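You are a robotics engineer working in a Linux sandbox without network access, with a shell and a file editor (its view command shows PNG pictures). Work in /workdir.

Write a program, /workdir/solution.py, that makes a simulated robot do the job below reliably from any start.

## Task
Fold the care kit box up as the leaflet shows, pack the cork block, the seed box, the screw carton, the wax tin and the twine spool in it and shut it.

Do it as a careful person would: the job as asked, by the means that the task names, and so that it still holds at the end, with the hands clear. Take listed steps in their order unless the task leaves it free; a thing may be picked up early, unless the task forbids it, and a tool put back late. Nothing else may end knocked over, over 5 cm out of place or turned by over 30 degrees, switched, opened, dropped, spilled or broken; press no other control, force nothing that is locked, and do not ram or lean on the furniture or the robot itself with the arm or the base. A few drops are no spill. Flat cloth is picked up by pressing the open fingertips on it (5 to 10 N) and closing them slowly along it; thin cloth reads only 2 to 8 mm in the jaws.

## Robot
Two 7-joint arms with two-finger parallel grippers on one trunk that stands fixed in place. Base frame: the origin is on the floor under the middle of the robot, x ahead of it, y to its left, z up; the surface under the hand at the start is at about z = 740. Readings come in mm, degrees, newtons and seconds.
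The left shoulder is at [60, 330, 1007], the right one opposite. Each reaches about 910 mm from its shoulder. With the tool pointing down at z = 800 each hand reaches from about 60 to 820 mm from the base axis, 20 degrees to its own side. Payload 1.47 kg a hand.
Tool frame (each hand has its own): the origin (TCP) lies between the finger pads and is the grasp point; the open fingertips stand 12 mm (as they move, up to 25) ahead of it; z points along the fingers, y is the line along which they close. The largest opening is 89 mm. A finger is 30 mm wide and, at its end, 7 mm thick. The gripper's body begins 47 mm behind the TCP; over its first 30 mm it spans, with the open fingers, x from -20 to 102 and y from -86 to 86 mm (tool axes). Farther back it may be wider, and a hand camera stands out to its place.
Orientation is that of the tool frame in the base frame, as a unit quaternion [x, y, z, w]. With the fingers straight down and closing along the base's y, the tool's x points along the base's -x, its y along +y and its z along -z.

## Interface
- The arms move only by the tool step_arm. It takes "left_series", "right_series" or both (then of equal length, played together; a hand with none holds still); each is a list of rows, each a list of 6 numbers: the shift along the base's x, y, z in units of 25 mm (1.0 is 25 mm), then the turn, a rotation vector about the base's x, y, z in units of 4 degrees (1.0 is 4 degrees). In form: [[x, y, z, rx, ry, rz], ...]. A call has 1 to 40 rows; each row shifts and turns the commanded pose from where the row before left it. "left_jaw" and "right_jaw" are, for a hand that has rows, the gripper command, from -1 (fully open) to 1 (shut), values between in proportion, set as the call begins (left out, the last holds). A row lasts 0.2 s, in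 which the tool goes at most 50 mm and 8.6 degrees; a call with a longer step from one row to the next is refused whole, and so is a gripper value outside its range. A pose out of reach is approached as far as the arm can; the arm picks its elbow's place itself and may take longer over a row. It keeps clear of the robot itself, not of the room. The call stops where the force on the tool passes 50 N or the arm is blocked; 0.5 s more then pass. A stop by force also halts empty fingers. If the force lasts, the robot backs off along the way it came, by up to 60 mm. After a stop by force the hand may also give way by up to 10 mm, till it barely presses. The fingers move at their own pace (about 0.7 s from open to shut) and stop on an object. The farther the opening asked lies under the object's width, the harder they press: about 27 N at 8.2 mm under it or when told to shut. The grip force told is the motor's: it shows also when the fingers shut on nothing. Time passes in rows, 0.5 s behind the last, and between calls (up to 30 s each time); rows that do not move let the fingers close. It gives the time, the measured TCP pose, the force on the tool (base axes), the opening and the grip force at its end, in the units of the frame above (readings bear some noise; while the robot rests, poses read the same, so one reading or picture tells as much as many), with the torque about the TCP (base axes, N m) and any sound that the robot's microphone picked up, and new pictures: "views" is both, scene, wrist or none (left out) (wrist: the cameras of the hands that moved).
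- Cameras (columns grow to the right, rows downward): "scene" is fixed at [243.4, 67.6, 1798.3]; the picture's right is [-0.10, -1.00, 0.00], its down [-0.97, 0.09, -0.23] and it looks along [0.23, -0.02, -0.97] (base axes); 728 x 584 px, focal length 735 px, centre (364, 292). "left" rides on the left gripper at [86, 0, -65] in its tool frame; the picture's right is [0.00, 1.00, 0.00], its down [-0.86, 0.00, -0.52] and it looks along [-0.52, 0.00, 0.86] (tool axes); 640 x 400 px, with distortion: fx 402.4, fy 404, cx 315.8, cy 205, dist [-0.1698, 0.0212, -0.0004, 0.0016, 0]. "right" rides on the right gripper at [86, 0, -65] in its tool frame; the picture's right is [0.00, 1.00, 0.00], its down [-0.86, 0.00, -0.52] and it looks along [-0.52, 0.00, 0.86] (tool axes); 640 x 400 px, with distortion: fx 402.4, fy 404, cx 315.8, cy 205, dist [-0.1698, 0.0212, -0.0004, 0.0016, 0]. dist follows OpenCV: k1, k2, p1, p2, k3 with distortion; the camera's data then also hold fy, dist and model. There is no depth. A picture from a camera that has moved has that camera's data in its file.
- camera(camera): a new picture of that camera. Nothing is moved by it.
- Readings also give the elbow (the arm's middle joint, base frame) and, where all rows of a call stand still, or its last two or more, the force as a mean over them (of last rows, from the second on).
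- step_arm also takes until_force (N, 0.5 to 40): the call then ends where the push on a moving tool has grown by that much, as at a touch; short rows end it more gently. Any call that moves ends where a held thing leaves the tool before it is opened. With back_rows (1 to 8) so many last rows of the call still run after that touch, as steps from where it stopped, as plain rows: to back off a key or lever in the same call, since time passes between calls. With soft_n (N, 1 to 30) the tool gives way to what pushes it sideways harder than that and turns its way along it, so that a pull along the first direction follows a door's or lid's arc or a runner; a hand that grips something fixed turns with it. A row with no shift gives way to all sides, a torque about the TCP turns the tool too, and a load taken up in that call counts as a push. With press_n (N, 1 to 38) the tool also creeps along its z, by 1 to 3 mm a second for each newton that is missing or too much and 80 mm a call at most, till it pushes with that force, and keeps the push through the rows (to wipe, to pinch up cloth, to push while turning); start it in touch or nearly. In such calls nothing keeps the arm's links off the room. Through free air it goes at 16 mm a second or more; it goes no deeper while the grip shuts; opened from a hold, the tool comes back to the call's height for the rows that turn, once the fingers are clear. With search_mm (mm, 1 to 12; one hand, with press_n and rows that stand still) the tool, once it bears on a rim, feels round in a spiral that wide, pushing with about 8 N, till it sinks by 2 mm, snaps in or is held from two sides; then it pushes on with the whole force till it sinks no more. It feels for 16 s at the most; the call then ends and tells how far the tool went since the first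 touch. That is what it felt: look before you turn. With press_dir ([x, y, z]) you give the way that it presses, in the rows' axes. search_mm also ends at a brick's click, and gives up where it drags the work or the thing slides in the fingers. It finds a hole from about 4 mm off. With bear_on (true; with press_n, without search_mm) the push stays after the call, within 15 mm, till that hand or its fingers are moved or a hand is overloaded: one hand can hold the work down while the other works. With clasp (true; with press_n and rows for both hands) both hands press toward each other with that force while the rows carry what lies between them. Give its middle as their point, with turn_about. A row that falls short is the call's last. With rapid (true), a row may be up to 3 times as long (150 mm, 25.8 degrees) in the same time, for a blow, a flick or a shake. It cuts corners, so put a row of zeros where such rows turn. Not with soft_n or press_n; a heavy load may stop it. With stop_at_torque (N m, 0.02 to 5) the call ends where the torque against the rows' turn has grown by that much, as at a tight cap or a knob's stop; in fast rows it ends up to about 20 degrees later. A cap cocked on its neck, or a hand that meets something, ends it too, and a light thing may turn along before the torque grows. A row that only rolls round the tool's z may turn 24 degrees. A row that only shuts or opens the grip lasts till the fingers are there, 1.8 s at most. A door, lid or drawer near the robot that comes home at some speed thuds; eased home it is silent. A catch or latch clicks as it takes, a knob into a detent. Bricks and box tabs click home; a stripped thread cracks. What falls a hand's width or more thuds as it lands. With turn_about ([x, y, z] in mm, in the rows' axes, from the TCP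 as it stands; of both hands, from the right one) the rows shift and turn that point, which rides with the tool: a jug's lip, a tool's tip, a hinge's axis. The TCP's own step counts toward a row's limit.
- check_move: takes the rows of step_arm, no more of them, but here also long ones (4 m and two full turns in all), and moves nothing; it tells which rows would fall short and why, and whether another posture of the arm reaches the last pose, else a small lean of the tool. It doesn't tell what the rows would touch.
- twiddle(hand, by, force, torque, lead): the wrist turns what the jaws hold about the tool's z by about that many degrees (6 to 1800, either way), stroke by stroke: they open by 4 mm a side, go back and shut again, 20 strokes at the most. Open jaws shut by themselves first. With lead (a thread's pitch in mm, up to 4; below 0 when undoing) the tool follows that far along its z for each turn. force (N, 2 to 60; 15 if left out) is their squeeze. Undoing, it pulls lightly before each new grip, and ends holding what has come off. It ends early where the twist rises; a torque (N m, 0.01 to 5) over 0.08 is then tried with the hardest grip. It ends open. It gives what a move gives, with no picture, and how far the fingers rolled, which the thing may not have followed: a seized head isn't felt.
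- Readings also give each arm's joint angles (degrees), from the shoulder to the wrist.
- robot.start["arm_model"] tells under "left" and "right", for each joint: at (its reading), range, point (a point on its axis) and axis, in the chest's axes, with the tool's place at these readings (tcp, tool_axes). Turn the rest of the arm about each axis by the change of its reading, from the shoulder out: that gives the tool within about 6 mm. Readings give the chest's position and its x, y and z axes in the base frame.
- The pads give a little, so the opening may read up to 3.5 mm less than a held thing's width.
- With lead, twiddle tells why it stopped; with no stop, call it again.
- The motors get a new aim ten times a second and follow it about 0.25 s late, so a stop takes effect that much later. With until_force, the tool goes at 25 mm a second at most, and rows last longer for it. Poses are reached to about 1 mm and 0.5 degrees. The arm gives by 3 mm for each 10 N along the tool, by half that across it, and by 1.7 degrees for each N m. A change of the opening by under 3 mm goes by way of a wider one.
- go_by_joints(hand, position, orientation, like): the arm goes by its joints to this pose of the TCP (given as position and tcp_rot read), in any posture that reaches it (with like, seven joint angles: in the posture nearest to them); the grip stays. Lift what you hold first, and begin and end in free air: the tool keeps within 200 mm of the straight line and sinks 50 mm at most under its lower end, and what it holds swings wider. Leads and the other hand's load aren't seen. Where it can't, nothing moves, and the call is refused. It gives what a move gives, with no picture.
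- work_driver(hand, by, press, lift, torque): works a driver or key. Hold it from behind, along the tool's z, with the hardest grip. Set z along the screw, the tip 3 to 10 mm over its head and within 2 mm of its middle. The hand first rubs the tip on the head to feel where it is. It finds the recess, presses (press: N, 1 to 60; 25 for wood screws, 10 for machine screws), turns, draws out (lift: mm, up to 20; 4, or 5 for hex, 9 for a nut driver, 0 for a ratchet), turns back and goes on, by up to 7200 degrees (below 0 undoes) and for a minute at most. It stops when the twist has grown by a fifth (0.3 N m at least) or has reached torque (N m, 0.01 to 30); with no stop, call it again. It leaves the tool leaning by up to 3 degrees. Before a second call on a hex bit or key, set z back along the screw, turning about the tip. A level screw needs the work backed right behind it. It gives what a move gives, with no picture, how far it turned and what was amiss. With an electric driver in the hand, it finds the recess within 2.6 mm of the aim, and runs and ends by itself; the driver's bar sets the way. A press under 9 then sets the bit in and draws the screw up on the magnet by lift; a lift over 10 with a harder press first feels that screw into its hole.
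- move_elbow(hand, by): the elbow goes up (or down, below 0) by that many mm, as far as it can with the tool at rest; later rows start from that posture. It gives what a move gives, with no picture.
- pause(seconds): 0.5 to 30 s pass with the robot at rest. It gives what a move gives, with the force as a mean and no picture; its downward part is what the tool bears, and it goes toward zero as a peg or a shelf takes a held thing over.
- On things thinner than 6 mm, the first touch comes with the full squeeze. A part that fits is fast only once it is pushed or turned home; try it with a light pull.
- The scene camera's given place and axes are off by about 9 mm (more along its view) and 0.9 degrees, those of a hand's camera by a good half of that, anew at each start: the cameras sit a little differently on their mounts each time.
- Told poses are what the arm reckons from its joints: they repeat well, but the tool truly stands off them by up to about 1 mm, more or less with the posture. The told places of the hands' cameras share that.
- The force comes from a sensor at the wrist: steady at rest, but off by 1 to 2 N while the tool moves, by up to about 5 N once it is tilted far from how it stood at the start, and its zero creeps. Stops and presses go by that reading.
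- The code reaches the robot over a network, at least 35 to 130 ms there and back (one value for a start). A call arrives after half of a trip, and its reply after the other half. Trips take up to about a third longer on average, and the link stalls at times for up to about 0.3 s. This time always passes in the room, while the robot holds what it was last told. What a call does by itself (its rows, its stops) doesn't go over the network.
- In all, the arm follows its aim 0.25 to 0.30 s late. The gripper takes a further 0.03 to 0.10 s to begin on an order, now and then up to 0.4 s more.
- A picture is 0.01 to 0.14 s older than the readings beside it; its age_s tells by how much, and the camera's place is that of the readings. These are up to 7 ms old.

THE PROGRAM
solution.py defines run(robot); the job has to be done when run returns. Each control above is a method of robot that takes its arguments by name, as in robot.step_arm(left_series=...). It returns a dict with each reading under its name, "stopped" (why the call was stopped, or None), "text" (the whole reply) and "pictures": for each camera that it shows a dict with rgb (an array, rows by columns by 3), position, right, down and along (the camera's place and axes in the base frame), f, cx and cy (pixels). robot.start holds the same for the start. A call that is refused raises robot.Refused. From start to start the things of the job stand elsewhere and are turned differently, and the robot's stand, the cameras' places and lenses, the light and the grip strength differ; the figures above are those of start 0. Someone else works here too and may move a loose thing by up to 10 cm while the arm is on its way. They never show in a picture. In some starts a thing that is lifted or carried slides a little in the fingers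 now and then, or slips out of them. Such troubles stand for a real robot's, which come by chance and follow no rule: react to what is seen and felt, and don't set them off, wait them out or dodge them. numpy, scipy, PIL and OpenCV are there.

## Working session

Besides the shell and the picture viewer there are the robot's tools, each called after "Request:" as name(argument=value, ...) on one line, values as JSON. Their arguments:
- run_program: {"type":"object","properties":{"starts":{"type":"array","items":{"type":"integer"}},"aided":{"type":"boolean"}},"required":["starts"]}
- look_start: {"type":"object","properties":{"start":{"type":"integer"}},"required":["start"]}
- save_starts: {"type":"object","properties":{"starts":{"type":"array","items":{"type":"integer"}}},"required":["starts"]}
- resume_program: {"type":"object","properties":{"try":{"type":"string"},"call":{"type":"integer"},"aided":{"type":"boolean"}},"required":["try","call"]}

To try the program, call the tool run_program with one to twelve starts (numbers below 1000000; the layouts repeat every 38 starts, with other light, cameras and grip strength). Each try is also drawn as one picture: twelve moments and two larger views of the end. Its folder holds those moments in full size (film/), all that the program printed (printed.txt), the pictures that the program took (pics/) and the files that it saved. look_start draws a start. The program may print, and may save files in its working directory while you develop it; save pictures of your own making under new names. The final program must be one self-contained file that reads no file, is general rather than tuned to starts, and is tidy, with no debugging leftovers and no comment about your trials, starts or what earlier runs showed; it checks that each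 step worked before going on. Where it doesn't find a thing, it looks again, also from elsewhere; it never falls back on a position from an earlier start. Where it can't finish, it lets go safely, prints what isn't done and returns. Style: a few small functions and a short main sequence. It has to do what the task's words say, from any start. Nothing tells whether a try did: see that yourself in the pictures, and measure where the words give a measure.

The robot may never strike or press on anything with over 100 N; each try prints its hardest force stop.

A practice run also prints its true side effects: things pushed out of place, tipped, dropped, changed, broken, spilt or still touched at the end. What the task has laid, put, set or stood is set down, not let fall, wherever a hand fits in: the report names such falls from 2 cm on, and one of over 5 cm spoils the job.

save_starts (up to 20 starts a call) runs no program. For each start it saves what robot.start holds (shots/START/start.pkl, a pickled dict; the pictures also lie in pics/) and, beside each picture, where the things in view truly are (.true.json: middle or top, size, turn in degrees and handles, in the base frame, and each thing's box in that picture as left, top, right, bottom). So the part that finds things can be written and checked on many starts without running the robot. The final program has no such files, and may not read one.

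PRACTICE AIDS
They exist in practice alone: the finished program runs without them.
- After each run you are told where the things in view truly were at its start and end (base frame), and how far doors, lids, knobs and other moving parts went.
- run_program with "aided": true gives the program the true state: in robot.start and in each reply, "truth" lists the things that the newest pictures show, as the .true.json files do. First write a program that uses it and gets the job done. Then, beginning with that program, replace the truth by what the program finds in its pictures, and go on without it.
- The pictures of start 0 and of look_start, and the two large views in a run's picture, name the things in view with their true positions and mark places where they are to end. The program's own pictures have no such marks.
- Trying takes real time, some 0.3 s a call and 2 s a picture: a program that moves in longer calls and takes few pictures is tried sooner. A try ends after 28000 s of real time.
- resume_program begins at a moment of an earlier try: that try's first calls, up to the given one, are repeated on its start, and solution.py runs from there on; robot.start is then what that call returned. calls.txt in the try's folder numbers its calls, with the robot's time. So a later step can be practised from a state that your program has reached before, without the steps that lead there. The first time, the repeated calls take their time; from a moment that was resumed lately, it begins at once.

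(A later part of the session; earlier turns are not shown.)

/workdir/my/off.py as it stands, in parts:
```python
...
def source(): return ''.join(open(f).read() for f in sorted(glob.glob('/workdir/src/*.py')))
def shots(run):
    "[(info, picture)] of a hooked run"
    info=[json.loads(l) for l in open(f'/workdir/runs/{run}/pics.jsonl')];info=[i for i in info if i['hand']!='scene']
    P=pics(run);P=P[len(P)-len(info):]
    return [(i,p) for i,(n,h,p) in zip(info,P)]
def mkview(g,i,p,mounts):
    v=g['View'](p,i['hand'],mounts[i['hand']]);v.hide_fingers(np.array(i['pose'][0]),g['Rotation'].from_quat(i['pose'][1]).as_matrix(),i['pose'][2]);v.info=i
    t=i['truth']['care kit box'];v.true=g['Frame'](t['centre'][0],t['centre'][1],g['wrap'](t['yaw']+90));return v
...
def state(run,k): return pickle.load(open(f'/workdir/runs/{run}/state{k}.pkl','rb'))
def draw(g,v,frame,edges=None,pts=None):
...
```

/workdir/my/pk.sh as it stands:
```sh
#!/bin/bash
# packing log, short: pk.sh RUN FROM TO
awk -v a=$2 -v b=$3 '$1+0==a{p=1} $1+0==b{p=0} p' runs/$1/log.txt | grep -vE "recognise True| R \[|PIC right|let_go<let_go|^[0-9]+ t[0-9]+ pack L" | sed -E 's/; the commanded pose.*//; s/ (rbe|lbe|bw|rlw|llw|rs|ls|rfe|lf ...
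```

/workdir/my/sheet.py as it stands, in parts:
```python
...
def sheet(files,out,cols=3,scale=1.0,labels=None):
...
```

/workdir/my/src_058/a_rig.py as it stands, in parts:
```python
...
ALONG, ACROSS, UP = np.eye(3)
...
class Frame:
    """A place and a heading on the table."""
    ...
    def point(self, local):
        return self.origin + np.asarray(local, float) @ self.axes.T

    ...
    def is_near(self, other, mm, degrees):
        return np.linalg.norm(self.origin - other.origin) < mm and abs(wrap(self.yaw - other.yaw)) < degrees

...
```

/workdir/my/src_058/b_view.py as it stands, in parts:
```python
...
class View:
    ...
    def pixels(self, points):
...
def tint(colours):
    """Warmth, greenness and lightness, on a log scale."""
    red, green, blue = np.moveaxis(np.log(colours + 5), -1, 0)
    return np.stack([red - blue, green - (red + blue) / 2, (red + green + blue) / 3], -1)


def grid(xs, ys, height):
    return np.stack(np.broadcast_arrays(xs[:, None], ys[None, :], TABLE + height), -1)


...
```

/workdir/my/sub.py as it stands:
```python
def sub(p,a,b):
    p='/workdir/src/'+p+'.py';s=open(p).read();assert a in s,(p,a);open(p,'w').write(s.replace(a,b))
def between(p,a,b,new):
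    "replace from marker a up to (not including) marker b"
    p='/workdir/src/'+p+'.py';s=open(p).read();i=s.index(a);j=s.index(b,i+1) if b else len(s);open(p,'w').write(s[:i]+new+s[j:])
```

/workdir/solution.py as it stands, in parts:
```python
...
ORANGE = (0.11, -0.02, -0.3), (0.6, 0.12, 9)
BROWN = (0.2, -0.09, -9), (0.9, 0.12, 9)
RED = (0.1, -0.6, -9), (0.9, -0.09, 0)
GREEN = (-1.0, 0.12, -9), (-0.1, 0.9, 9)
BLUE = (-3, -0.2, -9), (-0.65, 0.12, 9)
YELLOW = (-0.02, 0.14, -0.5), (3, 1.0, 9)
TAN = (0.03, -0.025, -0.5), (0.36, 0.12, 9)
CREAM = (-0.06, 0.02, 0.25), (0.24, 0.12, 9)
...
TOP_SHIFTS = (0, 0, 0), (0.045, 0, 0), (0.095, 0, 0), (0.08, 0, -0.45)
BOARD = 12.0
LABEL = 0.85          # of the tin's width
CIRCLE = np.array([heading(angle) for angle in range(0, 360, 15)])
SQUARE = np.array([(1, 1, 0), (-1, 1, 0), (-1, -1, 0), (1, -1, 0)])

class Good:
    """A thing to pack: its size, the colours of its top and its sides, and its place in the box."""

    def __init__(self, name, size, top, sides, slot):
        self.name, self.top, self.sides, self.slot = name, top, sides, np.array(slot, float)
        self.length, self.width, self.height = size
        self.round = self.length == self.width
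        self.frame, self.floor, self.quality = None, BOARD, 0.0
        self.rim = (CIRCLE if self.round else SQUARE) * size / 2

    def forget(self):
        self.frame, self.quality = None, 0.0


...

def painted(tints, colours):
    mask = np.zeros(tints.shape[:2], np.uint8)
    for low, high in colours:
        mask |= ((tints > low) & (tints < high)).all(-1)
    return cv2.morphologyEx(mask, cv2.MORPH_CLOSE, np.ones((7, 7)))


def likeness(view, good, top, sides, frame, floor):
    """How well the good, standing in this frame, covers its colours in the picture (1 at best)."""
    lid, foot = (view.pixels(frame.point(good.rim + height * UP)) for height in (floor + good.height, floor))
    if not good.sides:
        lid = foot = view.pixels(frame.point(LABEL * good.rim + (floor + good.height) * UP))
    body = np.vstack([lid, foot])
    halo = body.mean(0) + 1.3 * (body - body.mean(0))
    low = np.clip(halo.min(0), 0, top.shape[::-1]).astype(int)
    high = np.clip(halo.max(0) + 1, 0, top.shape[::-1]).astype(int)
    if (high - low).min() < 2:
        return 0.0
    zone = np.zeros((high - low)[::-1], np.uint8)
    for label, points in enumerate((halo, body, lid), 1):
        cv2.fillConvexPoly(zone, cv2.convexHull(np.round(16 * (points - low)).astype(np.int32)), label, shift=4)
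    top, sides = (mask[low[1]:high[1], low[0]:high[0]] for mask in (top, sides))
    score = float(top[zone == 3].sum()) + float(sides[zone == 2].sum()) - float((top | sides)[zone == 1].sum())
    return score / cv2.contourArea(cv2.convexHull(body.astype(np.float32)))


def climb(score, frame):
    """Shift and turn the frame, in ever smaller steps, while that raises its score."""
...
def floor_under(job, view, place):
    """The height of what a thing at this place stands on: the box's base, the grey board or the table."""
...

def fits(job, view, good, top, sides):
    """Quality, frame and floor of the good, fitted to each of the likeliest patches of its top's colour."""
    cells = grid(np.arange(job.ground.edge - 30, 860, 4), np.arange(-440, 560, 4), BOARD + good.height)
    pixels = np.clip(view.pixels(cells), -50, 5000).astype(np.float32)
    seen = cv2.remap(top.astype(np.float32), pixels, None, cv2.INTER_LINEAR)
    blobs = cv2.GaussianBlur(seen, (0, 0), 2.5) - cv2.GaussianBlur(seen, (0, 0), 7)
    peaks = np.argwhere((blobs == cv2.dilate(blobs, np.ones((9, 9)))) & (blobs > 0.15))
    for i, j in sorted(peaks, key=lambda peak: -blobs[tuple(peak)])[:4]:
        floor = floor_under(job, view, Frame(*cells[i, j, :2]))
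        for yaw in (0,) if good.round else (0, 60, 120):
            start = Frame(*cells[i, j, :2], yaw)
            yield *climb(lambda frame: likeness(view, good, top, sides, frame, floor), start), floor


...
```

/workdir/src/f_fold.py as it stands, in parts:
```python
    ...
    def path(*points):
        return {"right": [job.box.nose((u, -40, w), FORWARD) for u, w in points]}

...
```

```bash
cd /workdir && for r in 061_start13 061_start22; do n=$(grep -B1 "cork block has left" runs/$r/log.txt | head -1 | awk '{print $1}'); echo "## $r"; my/pk.sh $r $((n-4)) $((n+10)) | grep -v "spot [^c]"; done; r=061_start13; n=$(grep -B1 "DROPPED seed" runs/$r/log.txt | head -1 | awk '{print $1}'); my/pk.sh $r $((n+7)) $((n+42)) | grep -vE "look_for|aim L|PIC|spot [^s]|spot scr"; echo; r=061_start26; n=$(grep -B1 "DROPPED seed" runs/$r/log.txt | head -1 | awk '{print $1}'); my/pk.sh $r $((n+7)) $((n+50)) | grep -vE "look_for|aim L|PIC|spot [^s]|spot scr"
```

```text
## 061_start13
263 pick L [ 97.9 373.8 58.3] F[ 0.6 -1.2 -0.2] g50.0
264 pick L [ 96.3 373.7 14.2] F[ 0.6 -0.9 -0.3] g50.0
265 grip L [ 96.4 373.5 14.1] F[ 0.6 -0.8 -0.3] g34.0
266 carry L [ 97.3 374.1 58. ] F[ 0.7 -1.2 -0.4] g34.0
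267 carry L [-41. 316.7 58. ] F[-0.5 -3.4 0.2] g0.0 !! stop 10: the held thing left the tool
TROUBLE Trouble('the cork block has left the hand') carry<put<pack
274 look_for L [-57. 285.6 226.2] F[ 0.8 -0.8 -0.3] g88.8
275 look_for L [-58.1 291. 231.4] F[ 0.7 -1.5 0.2] g88.8
 PIC box 490.0 -141.0 0.0
 spot cork block True q0.89 err [ 0. -2. 2.] floor 12.0 true [499, 232, 763.0] 0
## 061_start22
265 pick L [ 89.7 337.4 58.3] F[ 0.3 -0.1 0.1] g50.0
266 pick L [ 89.9 337.5 13.3] F[ 0.3 -0. 0.3] g50.0
267 grip L [ 89.7 336.9 14.4] F[0.1 0.2 0.2] g34.0
268 carry L [ 89.8 338.2 58. ] F[0. 0.1 0.3] g34.0
269 carry L [-40.4 323.4 57.9] F[-0. -2. 0.5] g0.0 !! stop 9: the held thing left the tool
TROUBLE Trouble('the cork block has left the hand') carry<put<pack
276 look_for L [-36.3 290.6 230.2] F[0.3 0.1 0.5] g88.4
 PIC box 470.0 -141.0 0.0
 spot cork block True q0.88 err [1. 1. 2.] floor 12.0 true [509, 199, 763.0] 0
278 aim L [ 43.7 341.1 146.2] F[-0. -0.3 0.4] g88.4
 spot seed box True q0.62 err [ 0. -13.5 5. ] floor 2.7 true [467, -70, 753.0] 0
 spot seed box False q0.62 err False floor 2.7 true [467, -70, 753.0] 0
 spot seed box True q0.90 err [-1. -3. -1.] floor 2.7 true [467, -70, 753.0] 0
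 spot seed box True q0.97 err [ 0. -1.5 0. ] floor 2.7 true [467, -70, 753.0] 0
321 draw_clear L [-22.4 70.3 66.4] F[ 0.6 -0.2 0.1] g88.8
322 grip L [-22.7 69.8 66.6] F[ 0.7 -0.2 -0.3] g0.0
323 draw_clear L [-21.9 69.7 23.5] F[ 0.1 -0.5 0.7] g0.0 !! stop 16
324 press L [-21.4 43.3 23.2] F[0.1 3.4 7.9] g0.0
TROUBLE Trouble("the fingers don't get round the seed box") pick<pack
 recognise False err [-1.4 14.9 -0.9] agree 0.00 was off [-1.4 14.9 -0.9]
 spot seed box True q0.64 err [ 0.5 -12.5 4. ] floor 2.7 true [466, -86, 753.0] 0
 spot seed box False q0.64 err False floor 2.7 true [466, -86, 753.0] 0
 spot seed box True q0.90 err [-0.5 -2. 0. ] floor 2.7 true [466, -86, 753.0] 0
 spot seed box True q0.97 err [ 0.5 -1.5 0. ] floor 2.7 true [466, -86, 753.0] 0
342 draw_clear L [-22.8 67.8 65.9] F[ 0.6 -0.6 0. ] g88.8
343 grip L [-22.8 67.8 65.9] F[ 0.7 -0.4 0.1] g0.0
344 draw_clear L [-22.5 67.9 23.4] F[ 0.4 -0.5 0.2] g0.0 !! stop 17
345 press L [-22.6 39.1 24.9] F[0.7 0.7 8.9] g0.0
TROUBLE Trouble("the fingers don't get round the seed box") pick<pack

 spot seed box False q0.00 err False floor 12.0 true [449, -119, 761.0] 90
326 raise_elbow L [-28.5 464.6 229.9] F[-0.3 -0.1 0.3] g88.9
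 spot seed box False q0.00 err False floor 12.0 true [449, -119, 761.0] 90
 spot seed box True q0.64 err [ 4. -0.5 -17. ] floor 2.7 true [449, -119, 761.0] 90
 spot seed box False q0.64 err False floor 2.7 true [449, -119, 761.0] 90
 spot seed box False q0.64 err False floor 2.7 true [449, -119, 761.0] 90
 spot seed box True q0.64 err [ 8. -2.5 -16. ] floor 2.7 true [449, -119, 761.0] 90
337 draw_clear L [-13.3 72.5 68.2] F[-0.1 0.1 0. ] g88.9
338 grip L [-13.6 73.7 67. ] F[-0.3 0.1 0.2] g0.0
339 draw_clear L [-13.2 73.8 38.7] F[-0.3 0. 0.9] g0.0 !! stop 12
340 press L [-12. 45.8 39.4] F[ 1.2 -0.9 3.6] g0.0
TROUBLE Trouble("the fingers don't get round the seed box") pick<pack
 spot seed box False q0.00 err False floor 2.7 true [451, -147, 753.0] 180
 spot seed box False q0.00 err False floor 2.7 true [451, -147, 753.0] 180
 spot seed box True q0.99 err [-0.5 -1.5 0. ] floor 2.7 true [451, -147, 753.0] 180
 spot seed box True q1.00 err [ 0. -0.5 0. ] floor 2.7 true [451, -147, 753.0] 180
356 pick L [-19.2 48.7 57.5] F[-0.1 0.1 0. ] g51.7
357 pick L [-19.4 48.6 4.9] F[-0.4 0.2 0.3] g51.7
358 grip L [-19.2 48.9 4.9] F[-0.3 0.2 0.2] g35.2
359 carry L [-19.3 49. 58.2] F[-0.2 0.3 -0.3] g35.2
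360 carry L [ -9.7 160.4 57.9] F[-0.1 0. 0.2] g35.2
361 carry L [ -9.7 159.2 57.6] F[-0.1 0.1 -0.2] g35.2
362 carry L [-21.9 1.5 58.4] F[-0.3 0.1 -0.2] g35.2
363 put L [-21.9 1.3 4.6] F[-0.4 0.3 0.6] g35.2 !! stop 15
364 grip L [-21.9 1.3 4.6] F[-0.3 0.3 0.2] g43.1
365 put L [-20.4 189.8 146. ] F[ 0. 0.1 -0.2] g43.1
==== step 14 packing the screw carton after call 365 t 638.1 06:02:38
```

```bash
cd /workdir && cat > /tmp/t21.py <<'E'
import sys; sys.path.insert(0,'/workdir/my')
from off import *; from sheet import sheet
import cv2
g={}; exec(source(),g)
ims=[];names=[]
for run,name,which in (('061_start21','cork block',-3),('061_start25','cork block',-3),('061_start27','cork block',-3),('061_start20','twine spool',-3),('061_start26','twine spool',-3),('061_start22','seed box',-1)):
    st=state(run,12); L=[(i,p) for i,p in shots(run) if i['hand']=='left' and ('look_for' in i['where'] or 'aim' in i['where'])]
    for i,p in (L[which],L[-1] if which!=-1 else L[-2]):
        v=mkview(g,i,p,st['mounts']); c=v.pixels(np.array(i['truth'][name]['centre'],float)).astype(int)
        im=cv2.copyMakeBorder(draw(g,v,v.true),200,200,200,200,0); c=np.clip(c,-100,[740,500])
        ims.append(cv2.resize(im[c[1]+130:c[1]+270,c[0]+120:c[0]+280],None,fx=2,fy=2)); names.append(run[4:]+' '+str(i['truth'][name].get('tilt')))
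sheet(ims,'/tmp/s.png',4,1,names)
E
python3 /tmp/t21.py
```

```text
(no output)
```

View /tmp/s.png

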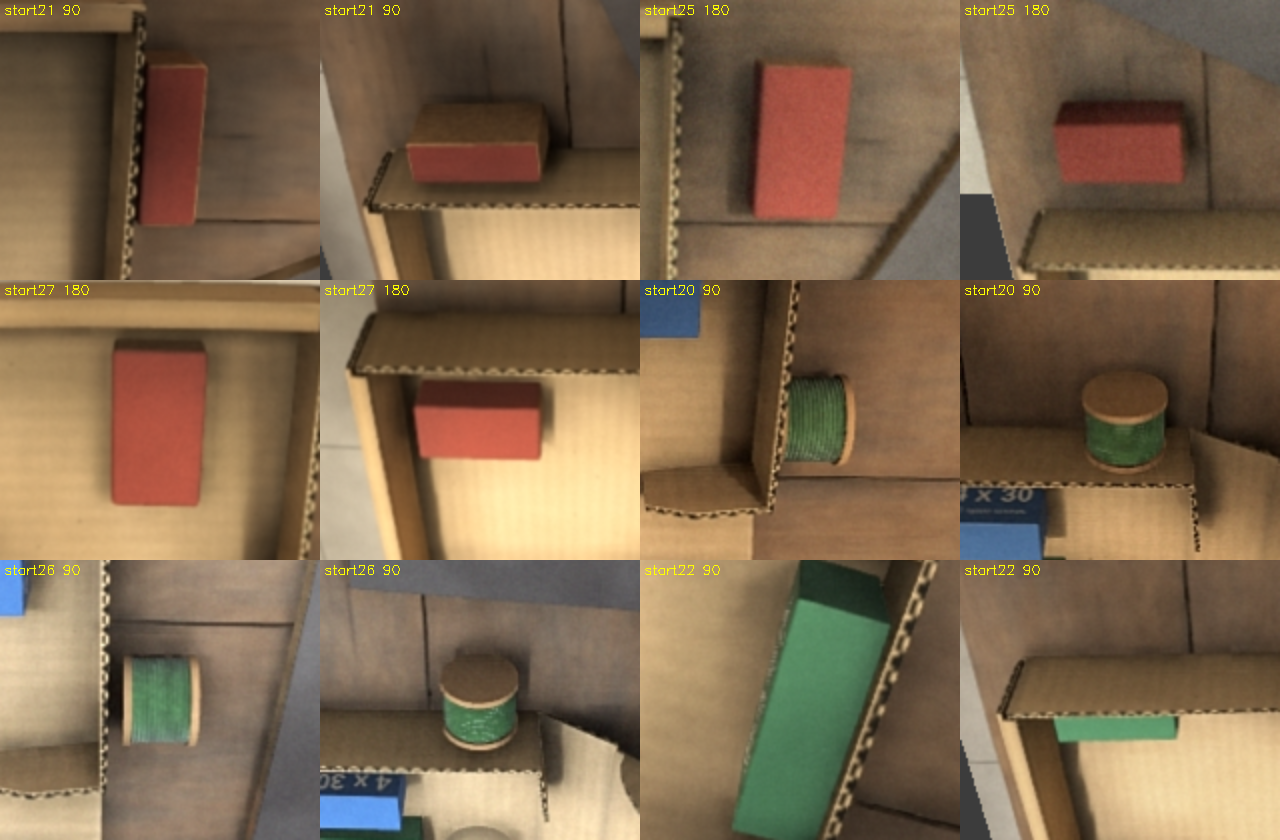

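```bash
cd /workdir && for r in runs/05[2378]_* runs/061_*; do echo "$(basename $r) $(grep -E 'put<pack L.*changed by as much' $r/log.txt | sed -E 's/.*L \[ *-?[0-9.]+ +-?[0-9.]+ +(-?[0-9.]+) *\].*/\1/' | tr '\n' ' ')"; done | awk 'NF>1' | column -c 200; for r in 061_start20 061_start26; do grep -E 'put<pack L.*changed by as much' runs/$r/log.txt | cut -c1-70; done; my/pk.sh 061_start26 318 324; grep -B6 "seed box is not in the hand" runs/061_start26/log.txt | cut -c1-150;  grep -A22 "seed box is not in the hand" runs/061_start26/log.txt | grep "spot seed"
```

```text
283 t519 put<put<pack L [-22.2 -57.1  14.7] F[ 0.4 -0.3  0.3] g33.9 !!
320 t580 put<put<pack L [-22.2   0.2   5.4] F[0.1 0.2 0.5] g35.3 !! st
373 t663 put<put<pack L [-23.9  57.8   5.2] F[ 0.5 -0.3  0.1] g26.0 !!
425 t745 put<put<pack L [ 37.7 -13.1   5.4] F[-0.3  0.   0.2] g44.8 !!
284 t511 put<put<pack L [-21.8 -56.9  15.4] F[-0.2  0.1  0.4] g34.1 !!
363 t634 put<put<pack L [-21.9   1.3   4.6] F[-0.4  0.3  0.6] g35.2 !!
415 t707 put<put<pack L [-24.6  57.5  13. ] F[ 0.1 -0.1  1. ] g26.0 !!
467 t790 put<put<pack L [ 38.6 -12.5   5.8] F[-0.1  0.3  0.5] g45.1 !!
323 look_for L [-39.2 346.5 230.5] F[-0.2 -0.1 0.1] g88.9
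292 t523 aim<pick<pack L [131.4 215.3 100.3] F[-0.6  0.6 -0.4] g88.9
293 look<aim<pick PIC left box 470.0 -197.0 0.0 llw=87 lbe=84 ls=89 l=8 lf=67 rs=89 rlw=88
   spot seed box True q0.99 err [ 0.  -0.5 -1. ] floor 12.0 true [600.0, 22.0, 762.0] 0
294 t524 pick<pack L [130.4 217.1  57.8] F[-0.3  0.1  0. ] g51.9
295 t527 pick<pack L [131.4 216.6  14.2] F[0.  0.1 0.1] g51.9
296 t528 grip<pick<pack L [131.  216.8  13.8] F[-0.3  0.   0. ] g0.0
TROUBLE Trouble('the seed box is not in the hand') pick<pack
   spot seed box True q1.02 err [ 1.5 -1.5  0. ] floor 12.0 true [618.0, 114.0, 762.0] 0
   spot seed box True q0.98 err [0. 0. 0.] floor 12.0 true [618.0, 114.0, 762.0] 0bash: column: command not found
```

```bash
cd /workdir && for r in runs/05[2378]_*; do echo "$(basename $r) $(grep -E 'put<pack L.*changed by as much' $r/log.txt | sed -E 's/.*L \[ *-?[0-9.]+ +-?[0-9.]+ +(-?[0-9.]+) *\].*/\1/' | tr '\n' ' ')"; done | awk 'NF>1' | paste - - - ; grep -h -E "spot (cork|seed|screw|wax|twine).* True" runs/05[278]_*/log.txt | wc -l
```

```text
052_start1 5.7 4.6 4.9 5.3 5.2 	052_start3 4.9 5.4 5.5 5.2 	052_start5 4.8 5.2 5.6 5.6 4.7 
053_start0 5. 5.4 5.6 5.4 4.8 	053_start11 5.1 5.6 6.2 5.1 5.1 	053_start17 4.5 5. 4.7 3.5 
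053_start8 9.6 5.3 8.4 4.4 	057_start10 5.3 5.3 4.3 4.9 4.9 	057_start14 4.7 6.1 10.4 4.6 4.8 
057_start19 4.3 6.8 3.8 6.8 4.6 	057_start24 5. 8.3 4.5 7.9 4.4 	057_start6 5.3 5.1 5.9 5.9 4.2 
058_start12 7.2 4.2 4.9 6.5 3.6 	058_start15 6. 5.3 4.9 5. 4.4 	058_start18 6.2 6. 5.1 7.3 9.3 
058_start23 5.6 6. 5.5 4.8 4.8 	058_start4 5.3 4.2 5.3 5.6 5. 	058_start9 4.5 5.6 5.9 4.9 5.6 
174
```

```bash
cd /workdir && python3 - <<'E'
import sys; sys.path.insert(0,'my')
from sub import *
between('g_goods','class Good:','def painted','''class Shape:
    """A way in which a good may lie: its size, and the colours of its top and its sides."""

    def __init__(self, size, top, sides):
        self.top, self.sides = top, sides
        self.length, self.width, self.height = size
        self.round = self.length == self.width
        self.rim = (CIRCLE if self.round else SQUARE) * size / 2


class Good:
    """A thing to pack: its place in the box, its shapes (upright first, then fallen) and where it was seen."""

    def __init__(self, name, slot, *shapes):
        self.name, self.slot, self.shapes = name, slot, shapes
        self.frame, self.shape, self.floor, self.quality = None, shapes[0], BOARD, 0.0
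        self.handled = False

    def forget(self):
        self.frame, self.quality = None, 0.0


GOODS = [("cork block", (-22, -57), Shape((60, 34, 22), [ORANGE], [BROWN, RED]),
          Shape((60, 34, 22), [SCARLET], [SCARLET]), Shape((60, 22, 34), [SCARLET], [SCARLET, BROWN])),
         ("seed box", (-22, 1), Shape((58, 36, 20), [GREEN], [GREEN]), Shape((58, 20, 36), [GREEN], [GREEN])),
         ("screw carton", (-24, 58), Shape((50, 32, 26), [BLUE], [BLUE]), Shape((50, 26, 32), [BLUE], [BLUE])),
         ("wax tin", (38, -12), Shape((46, 46, 22), [YELLOW], [])),
         ("twine spool", (40, 55), Shape((38, 38, 30), [TAN, CREAM], [GREEN]), Shape((34, 26, 32), [GREEN], [GREEN, TAN]))]


''')
sub('g_goods','GREEN = (','SCARLET = (0.1, -0.7, -9), (1.3, -0.14, 9)\nGREEN = (')
between('g_goods','def likeness','    body = np.vstack','''def likeness(view, shape, top, sides, frame, floor):
    """How well the shape, standing in this frame, covers its colours in the picture (1 at best)."""
    lid, foot = (view.pixels(frame.point(shape.rim + height * UP)) for height in (floor + shape.height, floor))
    if not shape.sides:
        lid = foot = view.pixels(frame.point(LABEL * shape.rim + (floor + shape.height) * UP))
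''')
between('g_goods','def fits(',None,'''def fits(job, view, shape, top, sides):
    """Quality, frame and floor of the shape, fitted to each of the likeliest patches of its top's colour."""
    cells = grid(np.arange(job.ground.edge - 30, 860, 4), np.arange(-440, 560, 4), BOARD + shape.height)
    pixels = np.clip(view.pixels(cells), -50, 5000).astype(np.float32)
    seen = cv2.remap(top.astype(np.float32), pixels, None, cv2.INTER_LINEAR)
    blobs = cv2.GaussianBlur(seen, (0, 0), 2.5) - cv2.GaussianBlur(seen, (0, 0), 7)
    peaks = np.argwhere((blobs == cv2.dilate(blobs, np.ones((9, 9)))) & (blobs > 0.15))
    for i, j in sorted(peaks, key=lambda peak: -blobs[tuple(peak)])[:4]:
        floor = floor_under(job, view, Frame(*cells[i, j, :2]))
        for yaw in (0,) if shape.round else (0, 60, 120):
            start = Frame(*cells[i, j, :2], yaw)
            yield *climb(lambda frame: likeness(view, shape, top, sides, frame, floor), start), floor


def spot(job, view, good):
    """Find the good in a picture; note how it lies if it shows better than it has so far."""
    tints = tint(cv2.GaussianBlur(view.rgb, (0, 0), 1)) - job.ground.wood[view.hand]
    packed = [other.frame for other in job.goods.values() if other.handled and other is not good]
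    for shift in TOP_SHIFTS:
        for shape in good.shapes if good.handled and not any(shift) else good.shapes[:1]:
            top, sides = painted(tints - shift, shape.top), painted(tints, shape.sides)
            for quality, frame, floor in fits(job, view, shape, top, sides):
                is_new = not any(frame.is_near(other, 24, 360) for other in packed)
                if is_new and quality > max(good.quality, 0.7 if any(shift) else 0.57):
                    good.frame, good.shape, good.floor, good.quality = frame, shape, floor, quality
        if good.quality > 0.8:
            break
''')
E
cat > /tmp/t22.py <<'E'
import sys; sys.path.insert(0,'/workdir/my')
from off import *
from multiprocessing import Pool
g={}; exec(source(),g)
class O: pass
def one(a):
    run,name=a; st=state(run,12); out=[]
    L=[(i,p) for i,p in shots(run) if i['hand']=='left' and ('look_for' in i['where'] or 'aim' in i['where']) and (i['truth'][name].get('tilt') or 0)>30]
    seen=set()
    for i,p in L:
        key=tuple(np.round(np.array(i['pose'][0])/20))+tuple(np.round(np.array(i['pose'][1])*4))+tuple(i['truth'][name]['centre'])
        if key in seen: continue
        seen.add(key)
        v=mkview(g,i,p,st['mounts']); J=O(); J.box=v.true; J.ground=O(); J.ground.__dict__.update(st['ground'])
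        J.goods={d[0]:g['Good'](*d) for d in g['GOODS']}
        for n,G in J.goods.items():
            G.handled=True
            if n==name: break
            G.frame=g['Frame'](*i['truth'][n]['centre'][:2])
        g['spot'](J,v,G); t=i['truth'][name]
        out.append('%s %s%s'%('C' if 'look_for' not in i['where'] else 'o', ('q%.2f s%d e%s y%d'%(G.quality,G.shapes.index(G.shape),G.frame.origin[:2]-t['centre'][:2],g['wrap'](G.frame.yaw-t['yaw'],180))) if G.frame else '-','' if name in i['fresh'] else '(out)'))
    return '%s %s tilt %s: '%(run,name,t['tilt'])+' | '.join(out)
with Pool(4) as P:
    for o in P.map(one,[a.split(':') for a in sys.argv[1:]]): print(o)
E
python3 /tmp/t22.py "061_start21:cork block" "061_start25:cork block" "061_start27:cork block" "061_start20:twine spool" "061_start26:twine spool" "061_start22:seed box" "061_start26:seed box"
```

```text
061_start21 cork block tilt 90: o q0.90 s2 e[ 2. -2.] y0 | o - | o q0.77 s2 e[0. 1.] y-1 | o - | o q0.89 s2 e[ 0.  -2.5] y0 | C - | o q0.90 s2 e[ 1.  -1.5] y-1 | o - | o - | o q0.91 s2 e[ 1.5 -1.5] y0
061_start25 cork block tilt 180: o q0.94 s2 e[-0.5  2. ] y2 | o - | o q0.91 s1 e[ 2.5 -1. ] y4 | o - | o q0.96 s2 e[1. 4.] y1 | o q0.94 s2 e[-1.  1.] y1 | o - | o - | o q0.92 s1 e[ 2. -2.] y2
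061_start27 cork block tilt 180: o q0.89 s2 e[-2.  4.] y2 | o - | o q0.89 s1 e[ 5.5 -2. ] y-1 | o - | o q0.89 s1 e[-2. -2.] y-3 | o q0.89 s2 e[-2.  4.] y0 | o q0.89 s1 e[ 5.5 -1.5] y0 | o q0.88 s2 e[-2.  4.] y1 | o q0.89 s2 e[-1.5  3. ] y5 | o - | o -
061_start20 twine spool tilt 90: o - | o - | o q0.68 s1 e[3. 8.] y-90 | o -(out) | o - | C -(out) | o - | o - | o -(out) | o - | o q0.67 s1 e[2.  7.5] y84 | C - | C q0.61 s1 e[3. 9.] y8 | o -
061_start26 twine spool tilt 90: o - | o - | o q0.69 s1 e[3. 2.] y-90 | o - | o - | C q0.66 s1 e[3.5 6.5] y0 | o - | o q0.68 s1 e[3. 2.] y89 | o - | o - | o -
061_start22 seed box tilt 90: o - | o - | o q0.98 s1 e[0.5 2. ] y1 | o - | o - | C q1.00 s1 e[0. 2.] y1 | o - | o - | o q0.99 s1 e[0.5 1.5] y0 | o - | o - | C q0.99 s1 e[0.5 1.5] y0 | o - | o - | o q0.99 s1 e[-0.5  1.5] y0 | o - | o - | C q0.99 s1 e[-0.5  1.5] y0 | o - | o - | o q1.02 s1 e[0. 1.] y0 | o - | o - | C q0.98 s1 e[0. 1.] y0
061_start26 seed box tilt 180: o - | o - | o q1.00 s1 e[0.5 0. ] y0 | o - | o - | C q0.98 s1 e[0.5 0. ] y-1 | o - | o - | o q0.99 s0 e[-0.5 -1.5] y0 | C q1.00 s0 e[ 0.  -0.5] y0 | C - | o - | C q0.94 s0 e[-0.5 -0.5] y0 | C q0.97 s0 e[-0.5 -1.5] y0 | C - | C - | o - | C - | C - | o - | o - | o q1.00 s0 e[ 0.  -1.5] y-1 | o - | o q0.82 s0 e[-2.5 -5. ] y3 | C q1.00 s0 e[ 0. -1.] y0 | o - | o q0.99 s0 e[ 0. -2.] y-1 | o - | o -
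```

```bash
cd /workdir && cat src/g_goods.py && cat src/h_pack.py
```

```text
# ---------------------------------------------------------------- the goods

# Ranges of warmth, greenness and lightness, counted from those of the table's wood.
ORANGE = (0.11, -0.02, -0.3), (0.6, 0.12, 9)
BROWN = (0.2, -0.09, -9), (0.9, 0.12, 9)
RED = (0.1, -0.6, -9), (0.9, -0.09, 0)
SCARLET = (0.1, -0.7, -9), (1.3, -0.14, 9)
GREEN = (-1.0, 0.12, -9), (-0.1, 0.9, 9)
BLUE = (-3, -0.2, -9), (-0.65, 0.12, 9)
YELLOW = (-0.02, 0.14, -0.5), (3, 1.0, 9)
TAN = (0.03, -0.025, -0.5), (0.36, 0.12, 9)
CREAM = (-0.06, 0.02, 0.25), (0.24, 0.12, 9)
# A brown top stands out from card only by its warmth, and the hand may shade it.
TOP_SHIFTS = (0, 0, 0), (0.045, 0, 0), (0.095, 0, 0), (0.08, 0, -0.45)
BOARD = 12.0
LABEL = 0.85          # of the tin's width
CIRCLE = np.array([heading(angle) for angle in range(0, 360, 15)])
SQUARE = np.array([(1, 1, 0), (-1, 1, 0), (-1, -1, 0), (1, -1, 0)])


class Shape:
    """A way in which a good may lie: its size, and the colours of its top and its sides."""

    def __init__(self, size, top, sides):
        self.top, self.sides = top, sides
        self.length, self.width, self.height = size
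        self.round = self.length == self.width
        self.rim = (CIRCLE if self.round else SQUARE) * size / 2


class Good:
    """A thing to pack: its place in the box, its shapes (upright first, then fallen) and where it was seen."""

    def __init__(self, name, slot, *shapes):
        self.name, self.slot, self.shapes = name, slot, shapes
        self.frame, self.shape, self.floor, self.quality = None, shapes[0], BOARD, 0.0
        self.handled = False

    def forget(self):
        self.frame, self.quality = None, 0.0


GOODS = [("cork block", (-22, -57), Shape((60, 34, 22), [ORANGE], [BROWN, RED]),
          Shape((60, 34, 22), [SCARLET], [SCARLET]), Shape((60, 22, 34), [SCARLET], [SCARLET, BROWN])),
         ("seed box", (-22, 1), Shape((58, 36, 20), [GREEN], [GREEN]), Shape((58, 20, 36), [GREEN], [GREEN])),
         ("screw carton", (-24, 58), Shape((50, 32, 26), [BLUE], [BLUE]), Shape((50, 26, 32), [BLUE], [BLUE])),
         ("wax tin", (38, -12), Shape((46, 46, 22), [YELLOW], [])),
         ("twine spool", (40, 55), Shape((38, 38, 30), [TAN, CREAM], [GREEN]), Shape((34, 26, 32), [GREEN], [GREEN, TAN]))]


def painted(tints, colours):
    mask = np.zeros(tints.shape[:2], np.uint8)
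    for low, high in colours:
        mask |= ((tints > low) & (tints < high)).all(-1)
    return cv2.morphologyEx(mask, cv2.MORPH_CLOSE, np.ones((7, 7)))


def likeness(view, shape, top, sides, frame, floor):
    """How well the shape, standing in this frame, covers its colours in the picture (1 at best)."""
    lid, foot = (view.pixels(frame.point(shape.rim + height * UP)) for height in (floor + shape.height, floor))
    if not shape.sides:
        lid = foot = view.pixels(frame.point(LABEL * shape.rim + (floor + shape.height) * UP))
    body = np.vstack([lid, foot])
    halo = body.mean(0) + 1.3 * (body - body.mean(0))
    low = np.clip(halo.min(0), 0, top.shape[::-1]).astype(int)
    high = np.clip(halo.max(0) + 1, 0, top.shape[::-1]).astype(int)
    if (high - low).min() < 2:
        return 0.0
    zone = np.zeros((high - low)[::-1], np.uint8)
    for label, points in enumerate((halo, body, lid), 1):
        cv2.fillConvexPoly(zone, cv2.convexHull(np.round(16 * (points - low)).astype(np.int32)), label, shift=4)
    top, sides = (mask[low[1]:high[1], low[0]:high[0]] for mask in (top, sides))
    score = float(top[zone == 3].sum()) + float(sides[zone == 2].sum()) - float((top | sides)[zone == 1].sum())
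    return score / cv2.contourArea(cv2.convexHull(body.astype(np.float32)))


def climb(score, frame):
    """Shift and turn the frame, in ever smaller steps, while that raises its score."""
    best = score(frame)
    for step in (8, 4, 2, 1, 0.5):
        moves = step * np.vstack([np.diag([1, 1, 2]), -np.diag([1, 1, 2])])
        while True:
            frames = [Frame(frame.x + dx, frame.y + dy, frame.yaw + spin) for dx, dy, spin in moves]
            scores = [score(other) for other in frames]
            if max(scores) <= best:
                break
            best, frame = max(scores), frames[np.argmax(scores)]
    return best, frame


def floor_under(job, view, place):
    """The height of what a thing at this place stands on: the box's base, the grey board or the table."""
    u, v, _ = job.box.local(place.origin)
    if abs(u) < 70 and abs(v) < 100:
        return CARD
    tints = tint(view.colours(place.point([40 * CIRCLE + BOARD * UP]))) - job.ground.wood[view.hand]
    grey = (tints[..., 0] < -0.17) & (tints[..., 2] < 0.2)
    return BOARD if grey.sum() > 0.35 * np.isfinite(tints[..., 0]).sum() else 0.0


def fits(job, view, shape, top, sides):
    """Quality, frame and floor of the shape, fitted to each of the likeliest patches of its top's colour."""
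    cells = grid(np.arange(job.ground.edge - 30, 860, 4), np.arange(-440, 560, 4), BOARD + shape.height)
    pixels = np.clip(view.pixels(cells), -50, 5000).astype(np.float32)
    seen = cv2.remap(top.astype(np.float32), pixels, None, cv2.INTER_LINEAR)
    blobs = cv2.GaussianBlur(seen, (0, 0), 2.5) - cv2.GaussianBlur(seen, (0, 0), 7)
    peaks = np.argwhere((blobs == cv2.dilate(blobs, np.ones((9, 9)))) & (blobs > 0.15))
    for i, j in sorted(peaks, key=lambda peak: -blobs[tuple(peak)])[:4]:
        floor = floor_under(job, view, Frame(*cells[i, j, :2]))
        for yaw in (0,) if shape.round else (0, 60, 120):
            start = Frame(*cells[i, j, :2], yaw)
            yield *climb(lambda frame: likeness(view, shape, top, sides, frame, floor), start), floor


def spot(job, view, good):
    """Find the good in a picture; note how it lies if it shows better than it has so far."""
    tints = tint(cv2.GaussianBlur(view.rgb, (0, 0), 1)) - job.ground.wood[view.hand]
    packed = [other.frame for other in job.goods.values() if other.handled and other is not good]
    for shift in TOP_SHIFTS:
        for shape in good.shapes if good.handled and not any(shift) else good.shapes[:1]:
            top, sides = painted(tints - shift, shape.top), painted(tints, shape.sides)
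            for quality, frame, floor in fits(job, view, shape, top, sides):
                is_new = not any(frame.is_near(other, 24, 360) for other in packed)
                if is_new and quality > max(good.quality, 0.7 if any(shift) else 0.57):
                    good.frame, good.shape, good.floor, good.quality = frame, shape, floor, quality
        if good.quality > 0.8:
            break


# ---------------------------------------------------------------- packing

CARRY = 58
THINNEST = 16         # of the goods, should one have fallen on its side
OVERLOOK = [(430, 150, 180), (440, 270, -160), (450, -100, 180), (520, 100, -90), (520, 100, 90)]


def look_for(job, good):
    """Look over the board and then elsewhere until the good shows clearly, noting the others on the way."""
    for k, (x, y, azimuth) in enumerate(OVERLOOK):
        if good.quality > 0.7 and (k > 1 or all(other.frame for other in job.goods.values())):
            break
        job.rig.move(job.rig.swing("left", *ROOM.tips((x, y, 230), down(azimuth)), clear=LOOK), gap=89)
        view = job.rig.look("left")
        for other in job.goods.values():
            if other.quality <= 0.7:
                spot(job, view, other)
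    require(good.frame, "the %s is not to be seen" % good.name)


def neighbours(job, good):
    """Points on the outlines of the other goods and of the box's walls."""
    outlines = [other.frame.point(share * other.rim + (1 - share) * np.roll(other.rim, 1, 0))
                for other in job.goods.values() if other.frame and other is not good for share in (0.25, 0.5, 0.75, 1)]
    return np.vstack(outlines + [job.box.point(WALLS)])


def crowding(good, centre, tool, around):
    """How far the things around reach into the room that the good and the fingers need."""
    x, y, _ = np.abs((around - centre) @ tool).T
    return max(np.minimum(HALF_FINGER + 5 - x, good.width / 2 + 28 - y).max(),
               np.minimum(good.length / 2 - x, good.width / 2 - y).max())


def grasp_axes(job, good):
    """Tool axes that grip the good's width, with fingers and camera clear of what stands around."""
    centre, around = good.frame.origin, neighbours(job, good)
    arm = bearing(centre - SHOULDER["left"])

    def option(azimuth):
        rolled = np.clip(wrap(azimuth - arm), -168, 168)
        tool = down(arm + rolled)
        camera = centre + 115 * tool[:, 0]
        u, v, _ = job.box.local(camera)
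        near = 5 * max(0, crowding(good, centre, tool, around)) + 5 * max(0, min(u - 50, 150 - abs(v)))
        return near + 2 * max(0, camera[0] - 660) + abs(wrap(azimuth - arm - rolled)) + abs(rolled + 125) / 20, tool

    azimuths = range(0, 360, 10) if good.round else (good.frame.yaw, good.frame.yaw + 180)
    return min(map(option, azimuths), key=lambda pair: pair[0])[1]


def above(good, tool, height):
    return ROOM.tips((good.frame.x, good.frame.y, height), tool)


def is_holding(job):
    return job.rig.gap("left") > THINNEST


def aim(job, good):
    """Look at the good from close above, following it if it has been moved; give the tool axes to grip it with."""
    rig = job.rig
    for height in (100, 100, 140, 180):
        if not good.frame:
            look_for(job, good)
        expected, aimed = good.frame.origin, grasp_axes(job, good)
        rig.move(rig.swing("left", *above(good, aimed, LOOK), clear=LOOK), gap=89)
        rig.move({"left": [above(good, aimed, height)]})
        good.forget()
        spot(job, rig.look("left"), good)
        if good.frame and np.linalg.norm(good.frame.origin - expected) < 25:
            tool = grasp_axes(job, good)
            if tool[:, 0] @ aimed[:, 0] > 0.8:
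                return tool
    raise Trouble("the %s doesn't show from close by" % good.name)


def draw_clear(job, good, tool):
    """Draw the good, under the shut fingertips, away from what leaves the fingers no room."""
    rig, centre, around = job.rig, good.frame.origin, neighbours(job, good)

    def cost(shift):
        return (sum(crowding(good, centre + part * shift, tool, around) for part in (0.3, 0.6, 1, 1))
                + 4 * max(0, job.ground.edge + 50 - (centre + shift)[0]))

    shift = min(24 * CIRCLE, key=cost)
    rig.move({"left": [rig.lifted("left", TRAVEL), above(good, tool, TRAVEL)]})
    rig.grip("left", 0)
    rig.attempt({"left": [above(good, tool, good.height - 4)]}, mm=3, until_force=3)
    rig.press("left", 6, -UP, [STILL] * 3 + [row(shift / 7)] * 8)


def pick(job, good):
    rig, tool = job.rig, aim(job, good)
    if crowding(good, good.frame.origin, tool, neighbours(job, good)) < 6:
        rig.move({"left": [above(good, tool, CARRY)]}, gap=good.width + 16)
        rig.attempt({"left": [above(good, tool, good.floor + 2)]}, mm=5, until_force=6)
    if rig.tips("left")[2] > TABLE + good.floor + good.height - 6:
        draw_clear(job, good, tool)
        raise Trouble("the fingers don't get round the " + good.name)
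    rig.grip("left", 0)
    require(is_holding(job), "the %s is not in the hand" % good.name)
    carry(job, good, {"left": [above(good, tool, CARRY)]}, mm=15)


def carry(job, good, path, mm=25):
    stopped = job.rig.attempt(path, mm=mm)
    require(is_holding(job), "the %s has left the hand" % good.name)
    require(not stopped, stopped)


def route(job, good):
    """Two stops on the way to the box's left wall that keep the good from passing over the others."""
    start, end = job.box.local(good.frame.origin), np.array([good.slot[0], 110, 0])
    around = job.box.local(neighbours(job, good)[:-len(WALLS)])

    def cost(stops):
        way = np.vstack([np.linspace(a, b, 10) for a, b in zip([start, *stops], [*stops, end])])
        nearest = np.linalg.norm(way[:, None] - around, axis=2).min(1, initial=np.inf)
        return np.linalg.norm(np.diff(way, axis=0), axis=1) @ (1 + np.maximum(0, 35 - nearest[1:]))

    free = [(u, v, 0) for u in range(-40, 201, 30) for v in range(160, 461, 30) if v > 145 + 0.7 * u]
    return min(((first, (u, 160, 0)) for first in free for u in (-40, -10, 20)), key=cost)


def put(job, good):
    """Carry the good low over the box's wall and set it down in its place, or else take it back."""
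    rig, (u, v) = job.rig, good.slot
    home, stops = rig.pose("left"), [job.box.tips(stop + CARRY * UP, BACKWARD) for stop in route(job, good)]
    carry(job, good, {"left": [rig.shifted("left", position) for position, _ in stops]})
    carry(job, good, rig.swing("left", *stops[-1]))
    rig.raise_elbow("left")
    carry(job, good, {"left": [job.box.tips((u, across, CARRY), BACKWARD) for across in (110, v)]})
    rig.attempt({"left": [job.box.tips((u, v, 1), BACKWARD)]}, mm=4, until_force=5)
    require(is_holding(job), "the %s has left the hand" % good.name)
    if rig.tips("left")[2] > TABLE + 20:
        carry(job, good, rig.swing("left", *home, clear=CARRY))
        raise Trouble("the %s doesn't go down in the box" % good.name)
    rig.grip("left", rig.gap("left") + 8)
    good.frame, good.floor, good.quality = Frame(*job.box.point((u, v, 0))[:2], job.box.yaw), CARD, 1.0
    job.go("left", [(u, v, TRAVEL), (-20, 190, LOOK)], BACKWARD)


def pack(job, name):
    good = job.goods[name]
    job.rig.move({"left": [job.rig.shifted("left", job.box.tips((-20, 190, LOOK), BACKWARD)[0])]})
    job.confirm("right", 20, -130)
    job.rig.move(job.hover("right", 20, -280))
    try:
        pick(job, good)
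        put(job, good)
    except Trouble:
        good.forget()
        raise
```

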